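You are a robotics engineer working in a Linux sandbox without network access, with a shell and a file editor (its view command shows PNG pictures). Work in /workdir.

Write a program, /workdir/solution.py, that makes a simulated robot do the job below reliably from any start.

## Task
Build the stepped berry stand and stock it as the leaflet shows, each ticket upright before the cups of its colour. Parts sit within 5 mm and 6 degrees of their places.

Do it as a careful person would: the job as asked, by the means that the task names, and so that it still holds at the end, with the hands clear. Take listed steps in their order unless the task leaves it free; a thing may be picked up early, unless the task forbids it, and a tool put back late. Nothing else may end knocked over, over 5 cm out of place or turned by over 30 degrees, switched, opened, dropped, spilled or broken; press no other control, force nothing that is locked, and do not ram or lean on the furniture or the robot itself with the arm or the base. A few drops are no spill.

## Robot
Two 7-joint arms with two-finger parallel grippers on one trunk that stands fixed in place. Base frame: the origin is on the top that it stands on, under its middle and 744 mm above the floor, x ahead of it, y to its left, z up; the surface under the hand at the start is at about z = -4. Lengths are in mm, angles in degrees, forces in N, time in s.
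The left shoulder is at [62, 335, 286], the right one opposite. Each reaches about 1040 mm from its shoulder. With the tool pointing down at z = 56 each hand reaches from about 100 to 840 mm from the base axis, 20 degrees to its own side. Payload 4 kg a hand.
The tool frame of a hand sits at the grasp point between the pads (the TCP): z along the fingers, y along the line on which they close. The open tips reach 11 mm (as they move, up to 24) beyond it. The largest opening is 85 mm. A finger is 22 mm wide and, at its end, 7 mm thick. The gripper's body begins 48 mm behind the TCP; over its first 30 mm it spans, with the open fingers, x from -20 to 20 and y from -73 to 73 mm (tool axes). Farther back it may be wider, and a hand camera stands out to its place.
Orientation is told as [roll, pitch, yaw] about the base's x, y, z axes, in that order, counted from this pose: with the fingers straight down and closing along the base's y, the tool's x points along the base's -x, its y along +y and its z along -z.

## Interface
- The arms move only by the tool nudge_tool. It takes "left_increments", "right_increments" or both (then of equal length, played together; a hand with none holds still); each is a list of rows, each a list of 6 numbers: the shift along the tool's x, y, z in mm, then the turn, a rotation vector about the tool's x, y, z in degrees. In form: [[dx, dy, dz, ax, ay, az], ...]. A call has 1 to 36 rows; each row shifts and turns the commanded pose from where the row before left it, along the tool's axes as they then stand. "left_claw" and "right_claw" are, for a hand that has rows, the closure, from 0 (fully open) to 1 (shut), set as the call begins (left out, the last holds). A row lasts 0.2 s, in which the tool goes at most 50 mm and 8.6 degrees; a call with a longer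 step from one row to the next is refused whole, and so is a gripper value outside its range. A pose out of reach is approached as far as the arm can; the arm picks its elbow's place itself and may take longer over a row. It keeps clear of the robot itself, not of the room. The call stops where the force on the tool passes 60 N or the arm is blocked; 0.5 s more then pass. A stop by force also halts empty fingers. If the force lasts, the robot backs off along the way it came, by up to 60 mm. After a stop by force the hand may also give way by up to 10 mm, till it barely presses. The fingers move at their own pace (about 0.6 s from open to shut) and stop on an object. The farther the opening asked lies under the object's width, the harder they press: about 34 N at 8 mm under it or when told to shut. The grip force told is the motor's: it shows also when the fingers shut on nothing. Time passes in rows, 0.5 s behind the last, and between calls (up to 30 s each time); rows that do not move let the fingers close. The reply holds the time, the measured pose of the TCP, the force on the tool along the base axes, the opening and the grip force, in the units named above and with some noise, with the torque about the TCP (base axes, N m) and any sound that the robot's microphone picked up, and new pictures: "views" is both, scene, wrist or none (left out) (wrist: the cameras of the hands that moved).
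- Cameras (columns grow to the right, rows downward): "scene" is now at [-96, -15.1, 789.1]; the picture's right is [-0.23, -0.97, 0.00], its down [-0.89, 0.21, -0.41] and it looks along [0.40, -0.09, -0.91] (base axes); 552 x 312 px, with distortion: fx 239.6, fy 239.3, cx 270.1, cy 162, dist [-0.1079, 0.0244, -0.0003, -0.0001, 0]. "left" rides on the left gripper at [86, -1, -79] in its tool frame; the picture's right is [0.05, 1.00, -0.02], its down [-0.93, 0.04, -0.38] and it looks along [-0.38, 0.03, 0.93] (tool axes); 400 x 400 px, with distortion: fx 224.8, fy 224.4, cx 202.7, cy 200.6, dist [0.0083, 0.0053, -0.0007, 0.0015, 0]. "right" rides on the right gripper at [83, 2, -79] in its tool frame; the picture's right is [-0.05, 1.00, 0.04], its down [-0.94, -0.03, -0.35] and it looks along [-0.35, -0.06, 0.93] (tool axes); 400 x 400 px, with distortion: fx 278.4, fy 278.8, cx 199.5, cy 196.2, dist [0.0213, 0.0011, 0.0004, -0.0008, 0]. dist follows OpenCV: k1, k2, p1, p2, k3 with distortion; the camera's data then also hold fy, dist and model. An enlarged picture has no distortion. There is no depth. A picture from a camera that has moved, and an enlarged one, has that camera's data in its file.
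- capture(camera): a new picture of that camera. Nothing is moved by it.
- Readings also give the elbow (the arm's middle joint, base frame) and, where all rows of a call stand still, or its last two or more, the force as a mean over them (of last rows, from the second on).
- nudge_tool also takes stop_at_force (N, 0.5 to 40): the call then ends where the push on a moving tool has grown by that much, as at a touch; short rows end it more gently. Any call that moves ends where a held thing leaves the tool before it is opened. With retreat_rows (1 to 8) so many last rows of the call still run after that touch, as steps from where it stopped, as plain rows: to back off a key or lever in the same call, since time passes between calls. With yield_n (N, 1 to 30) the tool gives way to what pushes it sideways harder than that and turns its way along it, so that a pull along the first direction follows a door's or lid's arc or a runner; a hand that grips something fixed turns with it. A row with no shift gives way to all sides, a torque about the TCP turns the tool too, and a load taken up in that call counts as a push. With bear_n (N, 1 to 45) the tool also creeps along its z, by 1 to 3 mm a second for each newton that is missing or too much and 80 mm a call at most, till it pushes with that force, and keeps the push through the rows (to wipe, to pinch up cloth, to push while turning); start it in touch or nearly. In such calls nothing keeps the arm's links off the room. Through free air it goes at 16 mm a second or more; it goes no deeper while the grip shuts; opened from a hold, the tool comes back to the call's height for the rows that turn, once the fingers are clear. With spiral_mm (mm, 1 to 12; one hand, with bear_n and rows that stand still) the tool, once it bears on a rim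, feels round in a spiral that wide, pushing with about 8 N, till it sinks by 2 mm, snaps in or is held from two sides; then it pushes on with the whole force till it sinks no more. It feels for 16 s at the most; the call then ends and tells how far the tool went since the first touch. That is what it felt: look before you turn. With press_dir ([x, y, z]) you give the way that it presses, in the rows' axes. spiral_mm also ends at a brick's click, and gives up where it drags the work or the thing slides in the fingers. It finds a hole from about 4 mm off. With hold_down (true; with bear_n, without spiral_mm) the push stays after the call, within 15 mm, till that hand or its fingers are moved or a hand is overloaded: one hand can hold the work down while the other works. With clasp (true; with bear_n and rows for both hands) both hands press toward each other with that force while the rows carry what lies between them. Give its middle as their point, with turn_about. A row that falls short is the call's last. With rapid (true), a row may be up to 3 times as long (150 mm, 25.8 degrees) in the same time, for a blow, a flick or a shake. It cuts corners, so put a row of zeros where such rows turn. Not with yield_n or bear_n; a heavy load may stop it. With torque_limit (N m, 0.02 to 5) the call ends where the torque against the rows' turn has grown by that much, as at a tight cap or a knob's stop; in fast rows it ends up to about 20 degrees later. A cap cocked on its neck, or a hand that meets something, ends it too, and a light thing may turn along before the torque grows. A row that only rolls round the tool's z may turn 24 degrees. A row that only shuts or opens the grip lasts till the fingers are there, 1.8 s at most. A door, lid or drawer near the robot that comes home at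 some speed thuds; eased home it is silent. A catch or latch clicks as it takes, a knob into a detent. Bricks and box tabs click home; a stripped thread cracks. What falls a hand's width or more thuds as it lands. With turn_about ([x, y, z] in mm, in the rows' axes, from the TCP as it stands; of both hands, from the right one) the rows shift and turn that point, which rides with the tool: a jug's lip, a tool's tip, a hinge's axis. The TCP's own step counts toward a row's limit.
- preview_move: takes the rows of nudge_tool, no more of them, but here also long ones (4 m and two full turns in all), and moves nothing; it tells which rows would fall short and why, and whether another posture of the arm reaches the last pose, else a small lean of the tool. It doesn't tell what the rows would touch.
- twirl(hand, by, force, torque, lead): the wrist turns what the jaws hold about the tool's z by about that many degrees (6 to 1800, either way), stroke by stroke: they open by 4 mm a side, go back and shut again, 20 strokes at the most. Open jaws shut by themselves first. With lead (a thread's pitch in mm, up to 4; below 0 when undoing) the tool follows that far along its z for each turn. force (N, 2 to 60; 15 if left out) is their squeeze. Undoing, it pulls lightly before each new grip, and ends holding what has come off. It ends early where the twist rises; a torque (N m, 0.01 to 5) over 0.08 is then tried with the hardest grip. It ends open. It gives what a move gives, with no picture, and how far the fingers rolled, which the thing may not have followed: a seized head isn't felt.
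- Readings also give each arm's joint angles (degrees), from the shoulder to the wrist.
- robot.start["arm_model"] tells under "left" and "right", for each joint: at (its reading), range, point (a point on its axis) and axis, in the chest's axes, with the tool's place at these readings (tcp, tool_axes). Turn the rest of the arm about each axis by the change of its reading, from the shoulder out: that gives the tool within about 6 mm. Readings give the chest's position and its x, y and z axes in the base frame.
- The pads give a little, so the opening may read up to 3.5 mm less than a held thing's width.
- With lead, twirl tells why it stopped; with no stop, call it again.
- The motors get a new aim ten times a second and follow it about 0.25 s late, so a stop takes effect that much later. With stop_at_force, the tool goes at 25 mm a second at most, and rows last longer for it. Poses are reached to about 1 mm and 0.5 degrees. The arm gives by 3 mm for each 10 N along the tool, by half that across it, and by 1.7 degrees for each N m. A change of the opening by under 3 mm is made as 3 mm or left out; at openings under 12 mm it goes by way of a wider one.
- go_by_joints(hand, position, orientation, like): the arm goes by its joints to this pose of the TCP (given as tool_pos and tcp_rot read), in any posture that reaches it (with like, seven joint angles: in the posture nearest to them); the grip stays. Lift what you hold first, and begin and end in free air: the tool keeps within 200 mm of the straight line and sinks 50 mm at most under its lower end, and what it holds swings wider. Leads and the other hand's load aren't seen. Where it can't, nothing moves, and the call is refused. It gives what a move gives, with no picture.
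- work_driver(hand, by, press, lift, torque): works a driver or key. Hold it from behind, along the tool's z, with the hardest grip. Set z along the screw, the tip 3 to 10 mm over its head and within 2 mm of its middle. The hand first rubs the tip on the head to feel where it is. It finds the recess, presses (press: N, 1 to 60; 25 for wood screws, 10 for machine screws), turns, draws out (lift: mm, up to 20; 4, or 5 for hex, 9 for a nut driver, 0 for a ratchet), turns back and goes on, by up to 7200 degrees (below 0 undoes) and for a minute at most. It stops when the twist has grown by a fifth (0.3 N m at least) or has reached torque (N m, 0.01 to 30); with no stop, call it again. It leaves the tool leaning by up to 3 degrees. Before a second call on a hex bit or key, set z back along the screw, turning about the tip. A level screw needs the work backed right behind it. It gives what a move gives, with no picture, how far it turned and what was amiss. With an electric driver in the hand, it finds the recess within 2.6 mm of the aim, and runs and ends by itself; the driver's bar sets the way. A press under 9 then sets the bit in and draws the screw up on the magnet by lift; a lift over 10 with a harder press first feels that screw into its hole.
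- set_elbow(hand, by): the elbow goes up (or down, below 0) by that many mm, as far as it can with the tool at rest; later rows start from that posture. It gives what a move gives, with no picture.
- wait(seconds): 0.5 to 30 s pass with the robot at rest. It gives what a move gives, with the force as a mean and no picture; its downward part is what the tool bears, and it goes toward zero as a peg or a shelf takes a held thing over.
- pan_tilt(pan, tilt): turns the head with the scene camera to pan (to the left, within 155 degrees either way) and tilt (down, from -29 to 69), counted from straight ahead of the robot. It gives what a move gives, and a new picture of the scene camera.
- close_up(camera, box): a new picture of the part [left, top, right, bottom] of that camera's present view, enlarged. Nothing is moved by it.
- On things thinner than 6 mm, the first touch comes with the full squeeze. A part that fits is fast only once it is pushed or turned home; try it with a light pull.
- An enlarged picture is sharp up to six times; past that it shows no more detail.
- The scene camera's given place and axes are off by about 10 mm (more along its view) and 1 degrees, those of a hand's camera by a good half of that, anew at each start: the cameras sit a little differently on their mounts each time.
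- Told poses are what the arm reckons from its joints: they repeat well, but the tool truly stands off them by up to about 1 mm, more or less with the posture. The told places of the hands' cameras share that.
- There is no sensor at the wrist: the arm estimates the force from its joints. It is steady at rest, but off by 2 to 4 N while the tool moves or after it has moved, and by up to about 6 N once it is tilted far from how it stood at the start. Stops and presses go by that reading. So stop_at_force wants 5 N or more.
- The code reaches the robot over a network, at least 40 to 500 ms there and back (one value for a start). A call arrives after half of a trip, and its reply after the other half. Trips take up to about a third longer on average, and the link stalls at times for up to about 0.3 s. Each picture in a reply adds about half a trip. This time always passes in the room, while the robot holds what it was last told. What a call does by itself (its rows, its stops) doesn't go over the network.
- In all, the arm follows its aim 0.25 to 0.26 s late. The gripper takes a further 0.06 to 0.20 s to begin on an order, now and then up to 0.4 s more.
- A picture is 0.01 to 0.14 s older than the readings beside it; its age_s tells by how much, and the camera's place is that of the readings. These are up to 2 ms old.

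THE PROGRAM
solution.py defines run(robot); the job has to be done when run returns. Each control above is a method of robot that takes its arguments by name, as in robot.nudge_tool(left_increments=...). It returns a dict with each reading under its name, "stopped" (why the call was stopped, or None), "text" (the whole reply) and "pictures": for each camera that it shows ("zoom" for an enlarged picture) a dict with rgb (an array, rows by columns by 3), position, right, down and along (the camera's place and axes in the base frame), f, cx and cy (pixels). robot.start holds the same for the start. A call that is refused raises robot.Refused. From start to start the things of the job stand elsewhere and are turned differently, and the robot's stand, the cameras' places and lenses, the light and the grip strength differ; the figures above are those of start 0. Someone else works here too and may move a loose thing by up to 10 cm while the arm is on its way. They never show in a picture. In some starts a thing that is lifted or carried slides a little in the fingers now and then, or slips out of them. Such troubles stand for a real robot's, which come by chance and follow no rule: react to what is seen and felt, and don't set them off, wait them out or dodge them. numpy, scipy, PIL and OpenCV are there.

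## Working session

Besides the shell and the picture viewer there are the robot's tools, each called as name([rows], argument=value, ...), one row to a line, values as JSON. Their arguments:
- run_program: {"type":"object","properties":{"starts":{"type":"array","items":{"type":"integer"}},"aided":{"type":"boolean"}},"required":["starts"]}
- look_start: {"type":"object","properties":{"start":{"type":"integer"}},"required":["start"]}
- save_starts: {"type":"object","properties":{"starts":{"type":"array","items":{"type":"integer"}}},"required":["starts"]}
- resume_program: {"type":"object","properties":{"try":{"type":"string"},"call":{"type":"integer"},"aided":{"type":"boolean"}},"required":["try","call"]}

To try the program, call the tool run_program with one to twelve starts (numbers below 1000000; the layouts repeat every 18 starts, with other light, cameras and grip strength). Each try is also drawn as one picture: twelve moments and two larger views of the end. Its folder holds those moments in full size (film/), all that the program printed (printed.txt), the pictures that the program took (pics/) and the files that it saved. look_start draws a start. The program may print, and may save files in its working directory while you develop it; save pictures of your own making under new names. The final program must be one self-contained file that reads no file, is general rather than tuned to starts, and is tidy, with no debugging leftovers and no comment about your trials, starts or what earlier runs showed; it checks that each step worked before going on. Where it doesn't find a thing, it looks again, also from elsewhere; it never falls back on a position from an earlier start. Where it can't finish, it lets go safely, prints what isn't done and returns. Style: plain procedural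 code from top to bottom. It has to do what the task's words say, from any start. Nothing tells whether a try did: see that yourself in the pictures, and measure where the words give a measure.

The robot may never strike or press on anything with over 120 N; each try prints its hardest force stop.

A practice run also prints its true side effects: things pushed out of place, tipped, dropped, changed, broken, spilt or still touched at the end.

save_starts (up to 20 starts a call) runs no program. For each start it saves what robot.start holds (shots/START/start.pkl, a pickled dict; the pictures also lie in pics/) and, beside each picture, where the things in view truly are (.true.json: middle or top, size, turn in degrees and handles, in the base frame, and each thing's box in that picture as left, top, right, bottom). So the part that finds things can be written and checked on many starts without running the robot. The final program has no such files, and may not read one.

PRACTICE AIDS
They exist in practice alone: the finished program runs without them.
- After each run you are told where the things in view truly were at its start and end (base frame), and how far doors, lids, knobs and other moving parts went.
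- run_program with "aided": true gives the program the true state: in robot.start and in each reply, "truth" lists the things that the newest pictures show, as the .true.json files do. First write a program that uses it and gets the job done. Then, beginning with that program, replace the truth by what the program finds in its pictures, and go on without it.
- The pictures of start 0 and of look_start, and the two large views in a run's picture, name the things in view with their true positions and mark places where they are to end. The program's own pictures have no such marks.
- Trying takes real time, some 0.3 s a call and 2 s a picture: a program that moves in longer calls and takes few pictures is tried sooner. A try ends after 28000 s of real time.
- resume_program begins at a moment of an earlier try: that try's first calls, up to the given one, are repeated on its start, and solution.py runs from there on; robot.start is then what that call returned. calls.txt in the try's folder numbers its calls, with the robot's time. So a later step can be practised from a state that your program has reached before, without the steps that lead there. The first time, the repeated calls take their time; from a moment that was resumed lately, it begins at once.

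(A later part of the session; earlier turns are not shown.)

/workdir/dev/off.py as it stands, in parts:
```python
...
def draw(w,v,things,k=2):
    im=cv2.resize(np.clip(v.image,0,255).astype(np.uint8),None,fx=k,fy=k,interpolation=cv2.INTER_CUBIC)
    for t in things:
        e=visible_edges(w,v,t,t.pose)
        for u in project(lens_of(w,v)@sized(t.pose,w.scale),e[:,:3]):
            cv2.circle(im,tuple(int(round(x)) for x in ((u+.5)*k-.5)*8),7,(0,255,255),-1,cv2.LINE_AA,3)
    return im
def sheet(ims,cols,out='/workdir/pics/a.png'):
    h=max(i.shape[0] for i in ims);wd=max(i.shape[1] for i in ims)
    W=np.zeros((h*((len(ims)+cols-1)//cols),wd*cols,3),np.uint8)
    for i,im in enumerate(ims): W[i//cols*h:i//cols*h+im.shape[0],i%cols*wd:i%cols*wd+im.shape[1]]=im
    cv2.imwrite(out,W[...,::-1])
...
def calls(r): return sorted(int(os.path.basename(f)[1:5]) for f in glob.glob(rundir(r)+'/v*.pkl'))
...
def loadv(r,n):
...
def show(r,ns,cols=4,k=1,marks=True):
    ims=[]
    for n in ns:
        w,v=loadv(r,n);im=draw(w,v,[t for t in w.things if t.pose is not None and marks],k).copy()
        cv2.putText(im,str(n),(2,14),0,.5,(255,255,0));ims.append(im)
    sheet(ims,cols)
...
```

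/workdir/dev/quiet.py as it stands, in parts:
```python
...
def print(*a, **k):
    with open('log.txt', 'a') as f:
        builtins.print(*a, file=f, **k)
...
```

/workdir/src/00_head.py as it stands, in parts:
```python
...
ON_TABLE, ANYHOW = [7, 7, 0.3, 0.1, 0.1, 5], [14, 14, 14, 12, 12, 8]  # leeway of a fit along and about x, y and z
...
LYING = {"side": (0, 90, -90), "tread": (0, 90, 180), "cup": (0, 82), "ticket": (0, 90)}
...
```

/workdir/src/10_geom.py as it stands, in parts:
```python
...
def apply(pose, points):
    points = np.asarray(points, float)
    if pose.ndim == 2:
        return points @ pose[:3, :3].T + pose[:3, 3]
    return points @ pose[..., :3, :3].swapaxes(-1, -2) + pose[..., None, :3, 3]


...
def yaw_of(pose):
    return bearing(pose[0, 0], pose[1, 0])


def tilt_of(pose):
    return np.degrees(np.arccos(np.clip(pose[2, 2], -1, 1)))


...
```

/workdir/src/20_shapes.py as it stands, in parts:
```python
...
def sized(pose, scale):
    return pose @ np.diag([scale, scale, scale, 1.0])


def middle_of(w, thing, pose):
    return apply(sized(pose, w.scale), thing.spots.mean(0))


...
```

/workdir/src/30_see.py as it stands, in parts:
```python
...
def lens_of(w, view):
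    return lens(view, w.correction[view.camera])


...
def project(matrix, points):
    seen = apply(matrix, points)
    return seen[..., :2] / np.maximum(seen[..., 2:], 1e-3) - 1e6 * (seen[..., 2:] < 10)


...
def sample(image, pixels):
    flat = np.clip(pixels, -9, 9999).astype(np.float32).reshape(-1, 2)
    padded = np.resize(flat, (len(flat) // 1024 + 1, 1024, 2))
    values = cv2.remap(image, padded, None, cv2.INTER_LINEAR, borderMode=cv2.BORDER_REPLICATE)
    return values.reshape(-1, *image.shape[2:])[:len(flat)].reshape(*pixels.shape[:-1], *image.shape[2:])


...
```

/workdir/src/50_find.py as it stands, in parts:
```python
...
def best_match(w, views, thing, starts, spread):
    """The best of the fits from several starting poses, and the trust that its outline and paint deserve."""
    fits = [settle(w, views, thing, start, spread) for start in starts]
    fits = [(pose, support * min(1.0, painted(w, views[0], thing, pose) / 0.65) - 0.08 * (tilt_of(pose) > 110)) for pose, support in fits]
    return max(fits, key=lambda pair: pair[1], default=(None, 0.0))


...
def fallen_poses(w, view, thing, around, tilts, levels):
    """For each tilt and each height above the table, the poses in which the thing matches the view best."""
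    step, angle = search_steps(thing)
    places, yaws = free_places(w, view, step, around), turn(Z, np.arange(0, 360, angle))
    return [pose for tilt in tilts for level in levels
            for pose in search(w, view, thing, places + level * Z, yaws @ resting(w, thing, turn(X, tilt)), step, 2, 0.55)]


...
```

run_program(starts=[4,5,8,13,14,15], aided=true)

```text
start 4: the program ran to its end; ended at 1499 s after 838 calls; force stops 0; side effects: none; picture: runs/023_start4/film.png
truly, at the start (base frame, mm): grooved plinth middle [350.0, -39.0, 9.0], turned -80.0 degrees; stepped side middle [487.0, 297.0, 57.0], turned 81.0 degrees; stepped side middle [538.0, 289.0, 57.0], turned 81.0 degrees; cup tread middle [72.0, 213.0, -2.0], turned -178.0 degrees; cup tread middle [304.0, 300.0, -2.0], turned -89.0 degrees; cup tread middle [382.0, 333.0, -2.0], turned -88.0 degrees; cranberry cup middle [360.0, -263.0, 26.0], turned 150.0 degrees; cranberry cup middle [428.0, -342.0, 26.0], turned -64.0 degrees; cranberry cup middle [331.0, -486.0, 26.0], turned 69.0 degrees; cranberry ticket middle [509.0, -314.0, 16.0], turned -83.0 degrees; blueberry cup middle [448.0, -473.0, 26.0], turned -64.0 degrees; blueberry cup middle [122.0, -191.0, 26.0], turned -145.0 degrees; blueberry cup middle [565.0, -249.0, 26.0], turned -153.0 degrees; blueberry ticket middle [499.0, -238.0, 17.0], turned -83.0 degrees; gooseberry cup middle [111.0, 14.0, 26.0], turned -54.0 degrees; gooseberry cup middle [330.0, -375.0, 26.0], turned -143.0 degrees
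truly, at the end (base frame, mm): grooved plinth middle [350.0, -39.0, 9.0], turned -81.0 degrees; stepped side middle [382.0, -165.0, 57.0], turned 10.0 degrees; stepped side middle [341.0, 91.0, 57.0], turned 9.0 degrees; cup tread middle [429.0, -25.0, 108.0], turned -81.0 degrees; cup tread middle [294.0, -48.0, 41.0], turned -81.0 degrees; cup tread middle [362.0, -36.0, 75.0], turned -81.0 degrees; cranberry cup middle [416.0, 51.0, 140.0], turned -160.0 degrees; cranberry cup middle [281.0, 28.0, 73.0], turned -35.0 degrees; cranberry cup middle [349.0, 41.0, 107.0], turned 129.0 degrees; cranberry ticket middle [225.0, 18.0, 35.0], turned -80.0 degrees; blueberry cup middle [360.0, -35.0, 107.0], turned -5.0 degrees; blueberry cup middle [429.0, -25.0, 140.0], turned 165.0 degrees; blueberry cup middle [294.0, -47.0, 73.0], turned -124.0 degrees; blueberry ticket middle [238.0, -58.0, 35.0], turned 99.0 degrees; gooseberry cup middle [441.0, -101.0, 140.0], turned -85.0 degrees; gooseberry cup middle [373.0, -113.0, 107.0], turned -24.0 degrees

start 5: the program ran to its end; ended at 1437 s after 938 calls; force stops 0; side effects: none; picture: runs/023_start5/film.png
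truly, at the start (base frame, mm): grooved plinth middle [353.0, -22.0, 16.0], turned -77.0 degrees; stepped side middle [435.0, 386.0, 59.0], turned 91.0 degrees; stepped side middle [482.0, 387.0, 59.0], turned 91.0 degrees; cup tread middle [71.0, 203.0, 6.0], turned -170.0 degrees; cup tread middle [271.0, 281.0, 6.0], turned -79.0 degrees; cup tread middle [340.0, 320.0, 6.0], turned -77.0 degrees; cranberry cup middle [235.0, -433.0, 31.0], turned 126.0 degrees; cranberry cup middle [353.0, -447.0, 31.0], turned -79.0 degrees; cranberry cup middle [154.0, -322.0, 31.0], turned 87.0 degrees; cranberry ticket middle [519.0, -263.0, 22.0], turned -77.0 degrees; blueberry cup middle [409.0, -261.0, 31.0], turned -163.0 degrees; blueberry cup middle [628.0, -278.0, 31.0], turned 86.0 degrees; blueberry cup middle [133.0, -131.0, 31.0], turned -124.0 degrees; blueberry ticket middle [503.0, -196.0, 22.0], turned -77.0 degrees; gooseberry cup middle [330.0, -306.0, 31.0], turned 16.0 degrees; gooseberry cup middle [240.0, -220.0, 31.0], turned -133.0 degrees
truly, at the end (base frame, mm): grooved plinth middle [354.0, -22.0, 16.0], turned -78.0 degrees; stepped side middle [340.0, 93.0, 59.0], turned 12.0 degrees; stepped side middle [389.0, -134.0, 59.0], turned 12.0 degrees; cup tread middle [425.0, -8.0, 104.0], turned -78.0 degrees; cup tread middle [304.0, -33.0, 44.0], turned -78.0 degrees; cup tread middle [365.0, -21.0, 74.0], turned -78.0 degrees; cranberry cup middle [349.0, 46.0, 103.0], turned -122.0 degrees; cranberry cup middle [289.0, 35.0, 73.0], turned -36.0 degrees; cranberry cup middle [409.0, 59.0, 133.0], turned 50.0 degrees; cranberry ticket middle [240.0, 24.0, 39.0], turned -78.0 degrees; blueberry cup middle [304.0, -33.0, 73.0], turned -121.0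 degrees; blueberry cup middle [425.0, -8.0, 133.0], turned 139.0 degrees; blueberry cup middle [366.0, -20.0, 103.0], turned -162.0 degrees; blueberry ticket middle [255.0, -45.0, 39.0], turned 102.0 degrees; gooseberry cup middle [379.0, -88.0, 103.0], turned 68.0 degrees; gooseberry cup middle [439.0, -75.0, 133.0], turned -101.0 degrees

start 8: the program ran to its end; ended at 1417 s after 920 calls; force stops 0; side effects: none; picture: runs/023_start8/film.png
truly, at the start (base frame, mm): grooved plinth middle [396.0, 38.0, 14.0], turned -21.0 degrees; stepped side middle [576.0, 355.0, 56.0], turned 73.0 degrees; stepped side middle [620.0, 342.0, 56.0], turned 73.0 degrees; cup tread middle [207.0, 398.0, 4.0], turned -121.0 degrees; cup tread middle [373.0, 366.0, 4.0], turned -96.0 degrees; cup tread middle [474.0, 421.0, 4.0], turned -109.0 degrees; cranberry cup middle [166.0, -338.0, 28.0], turned -75.0 degrees; cranberry cup middle [576.0, -322.0, 28.0], turned -45.0 degrees; cranberry cup middle [375.0, -246.0, 28.0], turned -57.0 degrees; cranberry ticket middle [446.0, -271.0, 20.0], turned -96.0 degrees; blueberry cup middle [111.0, 93.0, 28.0], turned -148.0 degrees; blueberry cup middle [341.0, -196.0, 28.0], turned -163.0 degrees; blueberry cup middle [297.0, -364.0, 28.0], turned -156.0 degrees; blueberry ticket middle [439.0, -339.0, 20.0], turned 84.0 degrees; gooseberry cup middle [209.0, 136.0, 28.0], turned -40.0 degrees; gooseberry cup middle [255.0, -217.0, 28.0], turned 61.0 degrees
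truly, at the end (base frame, mm): grooved plinth middle [396.0, 38.0, 14.0], turned -21.0 degrees; stepped side middle [507.0, 6.0, 56.0], turned 69.0 degrees; stepped side middle [293.0, 88.0, 56.0], turned 69.0 degrees; cup tread middle [422.0, 104.0, 101.0], turned 159.0 degrees; cup tread middle [400.0, 48.0, 71.0], turned 159.0 degrees; cup tread middle [378.0, -9.0, 42.0], turned 159.0 degrees; cranberry cup middle [358.0, 129.0, 129.0], turned -147.0 degrees; cranberry cup middle [336.0, 71.0, 100.0], turned 13.0 degrees; cranberry cup middle [314.0, 15.0, 70.0], turned -98.0 degrees; cranberry ticket middle [296.0, -33.0, 37.0], turned -21.0 degrees; blueberry cup middle [400.0, 46.0, 100.0], turned -149.0 degrees; blueberry cup middle [378.0, -9.0, 70.0], turned 176.0 degrees; blueberry cup middle [421.0, 105.0, 129.0], turned -138.0 degrees; blueberry ticket middle [360.0, -57.0, 37.0], turned 160.0 degrees; gooseberry cup middle [485.0, 80.0, 129.0], turned -91.0 degrees; gooseberry cup middle [442.0, -34.0, 70.0], turned 51.0 degrees

start 13: the program ran to its end; ended at 1304 s after 967 calls; force stops 0; side effects: none; picture: runs/023_start13/film.png
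truly, at the start (base frame, mm): grooved plinth middle [400.0, -39.0, 11.0], turned -88.0 degrees; stepped side middle [440.0, 339.0, 55.0], turned 72.0 degrees; stepped side middle [486.0, 324.0, 55.0], turned 72.0 degrees; cup tread middle [87.0, 125.0, 1.0], turned -78.0 degrees; cup tread middle [216.0, 244.0, 1.0], turned -80.0 degrees; cup tread middle [315.0, 301.0, 1.0], turned -83.0 degrees; cranberry cup middle [283.0, -502.0, 26.0], turned 87.0 degrees; cranberry cup middle [636.0, -374.0, 26.0], turned 28.0 degrees; cranberry cup middle [118.0, -199.0, 26.0], turned -89.0 degrees; cranberry ticket middle [493.0, -316.0, 17.0], turned -90.0 degrees; blueberry cup middle [596.0, -258.0, 26.0], turned -68.0 degrees; blueberry cup middle [197.0, -109.0, 26.0], turned 110.0 degrees; blueberry cup middle [414.0, -437.0, 26.0], turned 80.0 degrees; blueberry ticket middle [493.0, -245.0, 17.0], turned -90.0 degrees; gooseberry cup middle [340.0, -253.0, 26.0], turned 63.0 degrees; gooseberry cup middle [345.0, -407.0, 26.0], turned 144.0 degrees
truly, at the end (base frame, mm): grooved plinth middle [400.0, -39.0, 11.0], turned -89.0 degrees; stepped side middle [414.0, -159.0, 55.0], turned 1.0 degrees; stepped side middle [408.0, 81.0, 55.0], turned 1.0 degrees; cup tread middle [347.0, -41.0, 40.0], turned -88.0 degrees; cup tread middle [411.0, -39.0, 71.0], turned 92.0 degrees; cup tread middle [475.0, -38.0, 102.0], turned -89.0 degrees; cranberry cup middle [410.0, 33.0, 101.0], turned 138.0 degrees; cranberry cup middle [346.0, 31.0, 70.0], turned 49.0 degrees; cranberry cup middle [473.0, 33.0, 132.0], turned -147.0 degrees; cranberry ticket middle [293.0, 29.0, 35.0], turned 91.0 degrees; blueberry cup middle [412.0, -39.0, 101.0], turned -105.0 degrees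; blueberry cup middle [347.0, -40.0, 70.0], turned 31.0 degrees; blueberry cup middle [475.0, -37.0, 132.0], turned 151.0 degrees; blueberry ticket middle [295.0, -41.0, 35.0], turned 91.0 degrees; gooseberry cup middle [476.0, -109.0, 132.0], turned -36.0 degrees; gooseberry cup middle [350.0, -114.0, 70.0], turned 158.0 degrees

start 14: the program ran to its end; ended at 1436 s after 906 calls; force stops 0; side effects: none; picture: runs/023_start14/film.png
truly, at the start (base frame, mm): grooved plinth middle [227.0, 125.0, 17.0], turned -5.0 degrees; stepped side middle [559.0, 425.0, 62.0], turned 76.0 degrees; stepped side middle [607.0, 413.0, 62.0], turned 76.0 degrees; cup tread middle [141.0, 432.0, 6.0], turned 2.0 degrees; cup tread middle [340.0, 444.0, 6.0], turned -98.0 degrees; cup tread middle [435.0, 375.0, 6.0], turned -105.0 degrees; cranberry cup middle [506.0, -23.0, 32.0], turned -2.0 degrees; cranberry cup middle [319.0, -313.0, 32.0], turned 157.0 degrees; cranberry cup middle [175.0, -92.0, 32.0], turned 164.0 degrees; cranberry ticket middle [427.0, -235.0, 23.0], turned -96.0 degrees; blueberry cup middle [410.0, 116.0, 32.0], turned 100.0 degrees; blueberry cup middle [184.0, -386.0, 32.0], turned -71.0 degrees; blueberry cup middle [416.0, -51.0, 32.0], turned 146.0 degrees; blueberry ticket middle [435.0, -163.0, 23.0], turned 84.0 degrees; gooseberry cup middle [261.0, -132.0, 32.0], turned 6.0 degrees; gooseberry cup middle [399.0, -423.0, 32.0], turned -131.0 degrees
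truly, at the end (base frame, mm): grooved plinth middle [228.0, 124.0, 17.0], turned -4.0 degrees; stepped side middle [350.0, 126.0, 62.0], turned 86.0 degrees; stepped side middle [107.0, 144.0, 62.0], turned 86.0 degrees; cup tread middle [233.0, 200.0, 109.0], turned -4.0 degrees; cup tread middle [228.0, 135.0, 78.0], turned 176.0 degrees; cup tread middle [223.0, 71.0, 47.0], turned 176.0 degrees; cranberry cup middle [151.0, 75.0, 77.0], turned 65.0 degrees; cranberry cup middle [161.0, 206.0, 139.0], turned 112.0 degrees; cranberry cup middle [155.0, 142.0, 108.0], turned 179.0 degrees; cranberry ticket middle [147.0, 23.0, 41.0], turned -4.0 degrees; blueberry cup middle [228.0, 136.0, 108.0], turned 145.0 degrees; blueberry cup middle [233.0, 200.0, 139.0], turned -146.0 degrees; blueberry cup middle [222.0, 71.0, 77.0], turned 162.0 degrees; blueberry ticket middle [219.0, 18.0, 41.0], turned -4.0 degrees; gooseberry cup middle [296.0, 66.0, 77.0], turned 11.0 degrees; gooseberry cup middle [306.0, 195.0, 139.0], turned -66.0 degrees

start 15: the program ran to its end; ended at 2988 s after 2291 calls; force stops 0; side effects: none; picture: runs/023_start15/film.png
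truly, at the start (base frame, mm): grooved plinth middle [346.0, -192.0, 13.0], turned -89.0 degrees; stepped side middle [474.0, 135.0, 62.0], turned 92.0 degrees; stepped side middle [528.0, 137.0, 62.0], turned 92.0 degrees; cup tread middle [146.0, -17.0, 1.0], turned -108.0 degrees; cup tread middle [305.0, 157.0, 1.0], turned -89.0 degrees; cup tread middle [402.0, 154.0, 1.0], turned 90.0 degrees; cranberry cup middle [655.0, -604.0, 30.0], turned 153.0 degrees; cranberry cup middle [142.0, -213.0, 30.0], turned 13.0 degrees; cranberry cup middle [355.0, -397.0, 30.0], turned -104.0 degrees; cranberry ticket middle [476.0, -503.0, 20.0], turned -90.0 degrees; blueberry cup middle [345.0, -668.0, 30.0], turned -108.0 degrees; blueberry cup middle [254.0, -447.0, 30.0], turned 9.0 degrees; blueberry ticket middle [476.0, -423.0, 20.0], turned 90.0 degrees; gooseberry cup middle [550.0, -336.0, 30.0], turned -43.0 degrees; gooseberry cup middle [324.0, -522.0, 30.0], turned -164.0 degrees; gooseberry ticket middle [476.0, -583.0, 20.0], turned 90.0 degrees
truly, at the end (base frame, mm): grooved plinth middle [346.0, -192.0, 13.0], turned -89.0 degrees; stepped side middle [360.0, -326.0, 62.0], turned 1.0 degrees; stepped side middle [357.0, -58.0, 62.0], turned 1.0 degrees; cup tread middle [359.0, -191.0, 80.0], turned -90.0 degrees; cup tread middle [287.0, -193.0, 46.0], turned -90.0 degrees; cup tread middle [430.0, -192.0, 115.0], turned 90.0 degrees; cranberry cup middle [287.0, -112.0, 79.0], turned -96.0 degrees; cranberry cup middle [429.0, -112.0, 148.0], turned -57.0 degrees; cranberry cup middle [358.0, -112.0, 113.0], turned -33.0 degrees; cranberry ticket middle [228.0, -113.0, 40.0], turned -89.0 degrees; blueberry cup middle [429.0, -192.0, 148.0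], turned 139.0 degrees; blueberry cup middle [287.0, -192.0, 79.0], turned -58.0 degrees; blueberry cup middle [359.0, -191.0, 113.0], turned 9.0 degrees; blueberry ticket middle [229.0, -193.0, 40.0], turned -90.0 degrees; gooseberry cup middle [432.0, -272.0, 148.0], turned 118.0 degrees; gooseberry cup middle [358.0, -272.0, 113.0], turned -24.0 degrees
```

```bash
cd /workdir && cat > dev/g.sh <<'E'
#!/bin/bash
cd /workdir
grep -E "TROUBLE|LOST|SOUND|GLIDE|REFUSED|MEASURE|SEEK|EXAMINE|^The |^Not done|^On |^Looking|^One view|DROP" runs/$1*/log.txt /dev/null | sed 's/runs.[0-9]*_start//; s/.log.txt//; s/array//g; s/  */ /g' | cut -c1-${2:-170}
E
chmod +x dev/g.sh; dev/g.sh 023; for s in 4 5 8 13 14 15; do echo $s $(grep pinch runs/023_start$s/log.txt | awk '{printf "%s/%s ", $2,$3}'); grep "^==" runs/023_start$s/log.txt | tail -1; done
```

```text
13: tread 1.0TROUBLE: the tread is not where it was.
13:The stand is built and stocked.
14:The stand is built and stocked.
15: MEASURE [-2.78 0.02 5.07 -0.01 3.8 -0. ] 0.54 [-1.35 -0.08 5.03 0.03 3.81 0.1 ]
15: MEASURE [-1.54 -0.03 -7.31 0.02 11.66 -0.02] 0.74 [-1.48 0.38 -7.43 0.07 11.66 -0.03]
15: MEASURE [ 2.03 -0.04 -18.15 0.02 8.47 -0.02] 0.74 [ 2.01 0.29 -18.26 0.06 8.47 -0.03]
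15: MEASURE [ 15.03 -0.02 -22.06 0.01 -7.77 -0.01] 0.74 [ 15. 0.23 -22.16 0.04 -7.77 -0.02]
15: MEASURE [ 2.08 -0.02 -17.7 0. 8.15 -0. ] 0.74 [ 2.04 0.19 -17.79 0. 8.16 0.04]
15: MEASURE [ 5.18 -0.04 -18.49 0.01 4.12 -0.02] 0.75 [ 5.16 0.17 -18.57 0.03 4.12 -0.01]
15: MEASURE [ 11.98 -0.02 -21.16 0. -3.78 -0. ] 0.75 [ 11.94 0.14 -21.24 -0. -3.77 0.05]
15: MEASURE [ 1.36 -0.03 -18.27 0.01 8.44 -0.02] 0.75 [ 1.33 0.28 -18.4 0.04 8.45 -0. ]
15: MEASURE [ -9.62 -0.01 -13.26 0.01 20.33 -0.01] 0.76 [ -9.65 0.28 -13.36 0.05 20.32 -0.02]
15: MEASURE [ -2.42 -0.03 -16.9 0.02 12.41 -0.02] 0.76 [ -2.49 0.17 -16.98 0.02 12.42 0.02]
15: MEASURE [ 11.67 -0.03 -20.63 0.01 -3.6 -0.01] 0.76 [ 11.65 0.18 -20.72 0.02 -3.59 0.03]
15: MEASURE [ 8.38 -0.03 -20.34 0.02 0.38 -0.02] 0.78 [ 8.36 0.31 -20.47 0.06 0.37 -0.03]
15: green ticket 0.43TROUBLE: the green ticket is not where it was.
15: SEEK green ticket scene (([349.3 , 98.6 , -3.82]), 90) 0.92
15: EXAMINE green ticket (([332.75, 107.44, -3.41]), 97) 0.85
15:TROUBLE: the fingers did not get hold of the green ticket.
15:TROUBLE: the fingers did not get hold of the green ticket.
15:TROUBLE: the fingers did not get hold of the green ticket.
15:TROUBLE: the fingers did not get hold of the green ticket.
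15:LOST [('cranberry ticket', [228.0, -113.0, 40.0], 1)]
15:TROUBLE: the green ticket slipped out.
15: SEEK green ticket scene (([349.39, 101.06, -3.83]), 90) 0.98
15: EXAMINE green ticket (([331.81, 109.38, -4.78]), 96) 0.83
15:TROUBLE: the fingers did not get hold of the green ticket.
15:TROUBLE: the fingers did not get hold of the green ticket.
15:TROUBLE: the fingers did not get hold of the green ticket.
15:TROUBLE: the fingers did not get hold of the green ticket.
15:Not done: green ticket
4:The stand is built and stocked.
5:The stand is built and stocked.
8:The stand is built and stocked.
4 -1.2/-1.1 -1.9/-1.8 -1.2/-1.1 -1.4/-1.1 -1.2/-1.1 -1.9/-1.8 -1.4/-1.1 -1.2/-1.1 -1.2/-1.1
== call 824 clock 1466.7 cpu 95
5 -1.6/-1.3 -1.2/-1.0 -1.9/-1.7 -1.9/-1.7 -1.8/-1.3 -2.0/-1.7 -1.2/-1.0 -1.7/-1.3 -1.3/-1.0 -1.2/-1.0
== call 923 clock 1402.3 cpu 106
8 -1.6/-1.7 -1.2/-0.9 -1.4/-1.2 -2.4/-2.5 -1.6/-1.2 -2.3/-2.0 -1.4/-1.7 -1.7/-1.2 -1.4/-1.2
== call 905 clock 1382.5 cpu 100
13 -1.6/-1.7 -2.0/-2.1 -1.8/-1.7 -1.3/-1.7 -1.9/-2.1 -1.7/-1.7 -1.4/-1.4 -1.9/-1.7 -1.6/-1.7
== call 953 clock 1279.4 cpu 91
14 -1.4/-1.2 -2.2/-1.8 -1.9/-1.5 -1.6/-1.5 -1.2/-1.2 -2.2/-1.8 -2.2/-1.8 -1.2/-1.2 -1.2/-1.2
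== call 891 clock 1401.6 cpu 97
15 -1.2/-1.0 -1.8/-1.7 -1.2/-1.0 -1.3/-1.0 -1.2/-1.0 -1.6/-1.3 -1.4/-1.3 -1.2/-1.0 -1.2/-1.0
== call 2109 clock 2755.1 cpu 170
```

```bash
cd /workdir && awk '/^green ticket/{f=1} f' runs/023_start15/log.txt | sed 's/  */ /g' | cut -c1-110 | head -48; grep -B3 -m1 "^green ticket" runs/023_start15/log.txt | cut -c1-100
```

```text
green ticket right cost 0.1 lean 0 [ 475.52 -583.16 -1.94]
 loose [ 0.04 -0.32 0.01 0.05] 1.0
 loose [ 0.91 -0.01 0.02 -0.02] 1.0
 loose [ 0.28 -0.08 0.02 0.06] 1.0
 grip 0.1 57.0
 board 1.0 1.0 held [ 0.03 0.04 0.03 -0.03 0. 0.09] 4.4 57.3
 board 0.98 0.98 held [-0.1 -0.46 -0.03 -0.03 -0.01 0.02] 4.4 57.0
 board 1.0 0.98 held [0.05 0.44 0.01 0.02 0. 0.04] 4.4 57.0
green ticket left cost 4.2 lean 12 [360. 90. -5.96]
 loose [ 5.08 -4.89 0. -0.27] 0.48
 green ticket 0.43TROUBLE: the green ticket is not where it was.
== call 902 clock 1255.4 cpu 128
 SEEK green ticket scene (array([349.3 , 98.6 , -3.82]), 90) 0.92
 EXAMINE green ticket (array([332.75, 107.44, -3.41]), 97) 0.85
green ticket left cost 38.5 lean 31 [321.9 113.83 -4.99]
 loose [ 0.56 -0.08 0.1 0.06] 0.95
 loose [ 0.04 -0.08 -0.25 -0.07] 0.91
 loose [-0.13 -0.14 0.09 0.01] 0.84
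 grip -1.8 0.1
TROUBLE: the fingers did not get hold of the green ticket.
== call 1052 clock 1445.2 cpu 135
green ticket right cost 38.2 lean 31 [322.22 114.36 -5.36]
 loose [-0.25 -0.19 0.83 0.04] 1.0
 loose [ 0.06 -0.12 0.04 -0.03] 0.98
 loose [ 0.13 -0.1 -0.06 -0. ] 0.89
 grip -1.4 0.1
TROUBLE: the fingers did not get hold of the green ticket.
== call 1191 clock 1619.8 cpu 140
 stand [0.27 1.24 0.07 0.14] 0.77
 stand [-0.63 -1.22 0.08 0.06] 0.79
 stand [-0.12 -0.41 0.03 0.14] 0.73
 seat red cup [ 0.53 -0.81 -0.35 -0.14 -0.22 0. ] 0.73 205
 seat green cup [ 0.32 0.82 -0.31 0.02 -0.61 0.04] 0.65 217
 seat blue cup [ 1. -0.06 -0.18 -0.29 -0.36 -0.02] 0.81 222
 seat red cup [ 0.45 -0.8 -0.11 -0.7 -0.01 0.01] 0.74 218
 seat green cup [-1.14 -0.57 -0.7 -0.16 0.54 -0. ] 0.69 202
 seat blue cup [ 0.47 1.15 -0.44 0.34 0.79 0.04] 0.83 236
 seat red cup [ 0.3 0.86 -0.24 0.7 -0.24 -0.03] 0.78 234
 seat green cup [-0.89 -1.23 -1.16 0.89 -0.05 -0. ] 0.68 246
 seat blue cup [ 0.41 1.16 -0.85 0.68 -0.59 -0.1 ] 0.82 226
 seat red ticket [ 0.58 -0.38 -0.23 0.27 -0.03 -0.13] 0.89 98
 seat blue ticket [-0.58 -0.04 -0.73 0.35 0.63 -1.09] 1.0 130
green ticket right cost 40.2 lean 31 [323.07 113.76 -5.69]
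 loose [-0.2 -0. -0.36 0.03] 1.0
 loose [-0.05 -0.09 -0.05 -0.01] 0.99
 loose [ 0.15 -0.12 0.26 -0.04] 0.94
 grip -1.4 0.0
TROUBLE: the fingers did not get hold of the green ticket.
  stand [-0.07  0.5  -0.07 -0.11] 0.75
  seat blue ticket [-0.38  0.19 -0.04 -0.05  0.    0.47] 1.0 60
== call 873 clock 1196.3 cpu 116
green ticket right cost 0.1 lean 0 [ 475.52 -583.16   -1.94]
```

```bash
cd /workdir && sed -n '885,903p' runs/023_start15/calls.txt | cut -c1-200; cd dev && python3 -c "
from off import *
ns=[n for n in calls('023_start15') if 884<n<1060]; print(ns)
show('023_start15',ns[:12],4,0.7)"
```

```text
885 1223.7 s nudge_tool
886 1223.8 s close_up
887 1227.1 s go_by_joints
888 1229.5 s go_by_joints
889 1230.6 s wait
890 1230.6 s close_up
891 1232.7 s nudge_tool
892 1232.8 s close_up
893 1234.0 s nudge_tool
894 1236.6 s nudge_tool
895 1238.1 s nudge_tool
896 1239.9 s nudge_tool
897 1241.6 s nudge_tool
898 1247.0 s go_by_joints
899 1248.1 s wait
900 1254.4 s go_by_joints
901 1255.4 s wait
902 1255.5 s close_up
903 1257.4 s nudge_tool
[886, 890, 892, 902, 908, 911, 914, 918, 921, 923, 925, 927]
```

View /workdir/pics/a.png

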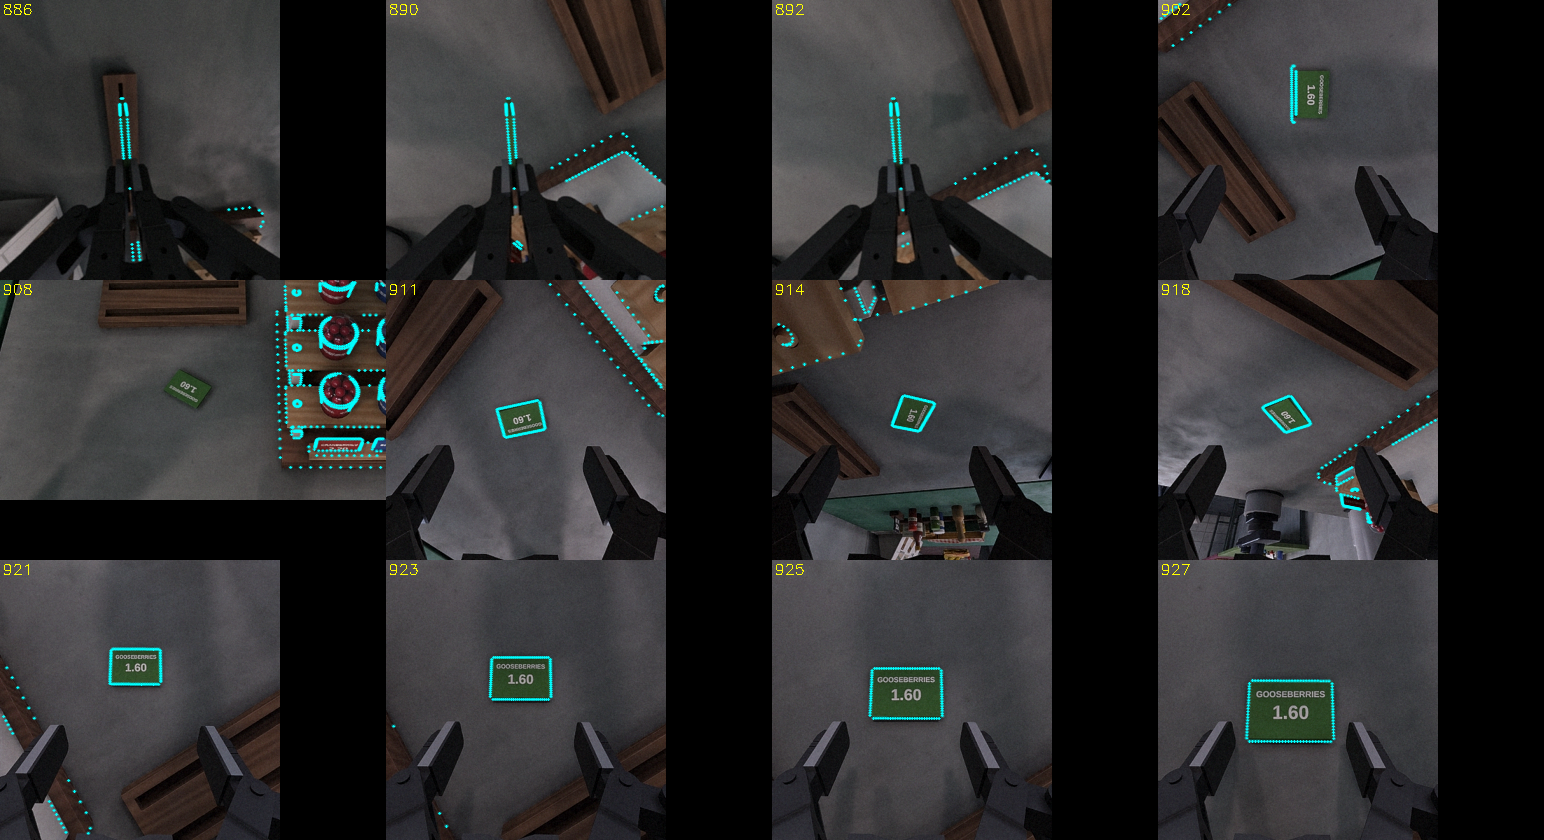

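```bash
cd /workdir && cat > dev/s2.py <<'E'
from off import *
w,v=loadv('023_start15',927)
t=[t for t in w.things if t.name=='green ticket'][0]
zs=np.arange(0,40,1.);xs=np.arange(-27,28,1.)
P=np.array([[[x,0,z] for x in xs] for z in zs])
im=sample(v.image,project(lens_of(w,v)@sized(t.pose,w.scale),P.reshape(-1,3))).reshape(len(zs),-1,3).min(-1)
print(np.round(im[:,(np.abs(xs)>14)&(np.abs(xs)<24)].mean(1))[::-1])
w,_=loadv('023_start15',918)
views=[loadv('023_start15',n)[1] for n in (911,914,918)]
t=[t for t in w.things if t.name=='green ticket'][0]; mid=middle_of(w,t,t.pose); t.pose=None
st=fallen_poses(w,views[0],t,(mid,80),LYING['ticket'],[0])
for vs in (views,views[:1],views[1:2],views[2:]):
    p,s=best_match(w,vs,t,st,ON_TABLE); print(apply(p,[0,0,21.4]),tilt_of(p),s, w.table)
E
cd dev && python3 s2.py; head -20 x_rel.py
```

```text
[ 16.  28.  34.  35.  35.  36.  36.  35.  36.  36.  37.  37.  36.  36.  35.  36.  36.  36.  36.  35.  36.  36.  36.  36.  36.  34.  34.  36.  61. 113. 102.  91. 105.  36.  33.  34.  34.  32.  33.
  42.]
[340.81 102.79  -4.02] 89.99710917695879 0.5805369127516778 -5.960926718687452
[341.07 102.63  -3.84] 90.00078843267019 0.7244897959183674 -5.960926718687452
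[341.45 105.41  -3.83] 89.99928577796368 0.66 -5.960926718687452
[339.62 103.01  -3.84] 89.99976855002284 0.64 -5.960926718687452
def run(robot):
    def tr(tag):
        r = robot.capture(camera='right')
        r2 = robot.wait(seconds=0.5)
        print(tag, [(t['centre'], t['tilt']) for t in r['truth'] if t['name'] == 'cranberry cup'], r2['right_width'], r2['right_grip_force'], r2['right_tool_pos'])
    print(robot.start['arm_model']['right']['range'])
    tr('start')
    r = robot.nudge_tool(right_increments=[[0] * 6] * 3, right_claw=1 - 51.9 / 85); print(r['text'][-200:], r['stopped'])
    tr('opened')
    for i in range(3):
        r = robot.nudge_tool(right_increments=[[0, 0, -10, 0, 0, 0]] * 2); print(r['stopped'])
        tr('back')
```

```bash
cd /workdir && cat >> dev/s2.py <<'E'
ims=[]
print([(yaw_of(s).round(),tilt_of(s).round(),middle_of(w,t,s)) for s in st])
for v in views:
    t.pose=None
    p,s=best_match(w,[v],t,st,ON_TABLE); t.pose=p;print(yaw_of(p))
    u=(project(lens_of(w,v),apply(p,[0,0,21]))*4).astype(int)
    ims.append(draw(w,v,[t],4)[u[1]-190:u[1]+190,u[0]-190:u[0]+190])
sheet(ims,3)
E
cd dev && python3 s2.py | tail -4
```

```text
[(np.float64(-117.0), np.float64(0.0), array([352.71,  93.15,  24.4 ])), (np.float64(63.0), np.float64(0.0), array([336.85, 101.42,  24.4 ])), (np.float64(-117.0), np.float64(90.0), array([332.92, 105.49,  -3.81])), (np.float64(63.0), np.float64(90.0), array([348.78,  97.22,  -3.81]))]
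-120.29779773104868
-117.77160068696925
-117.2174922139298
```

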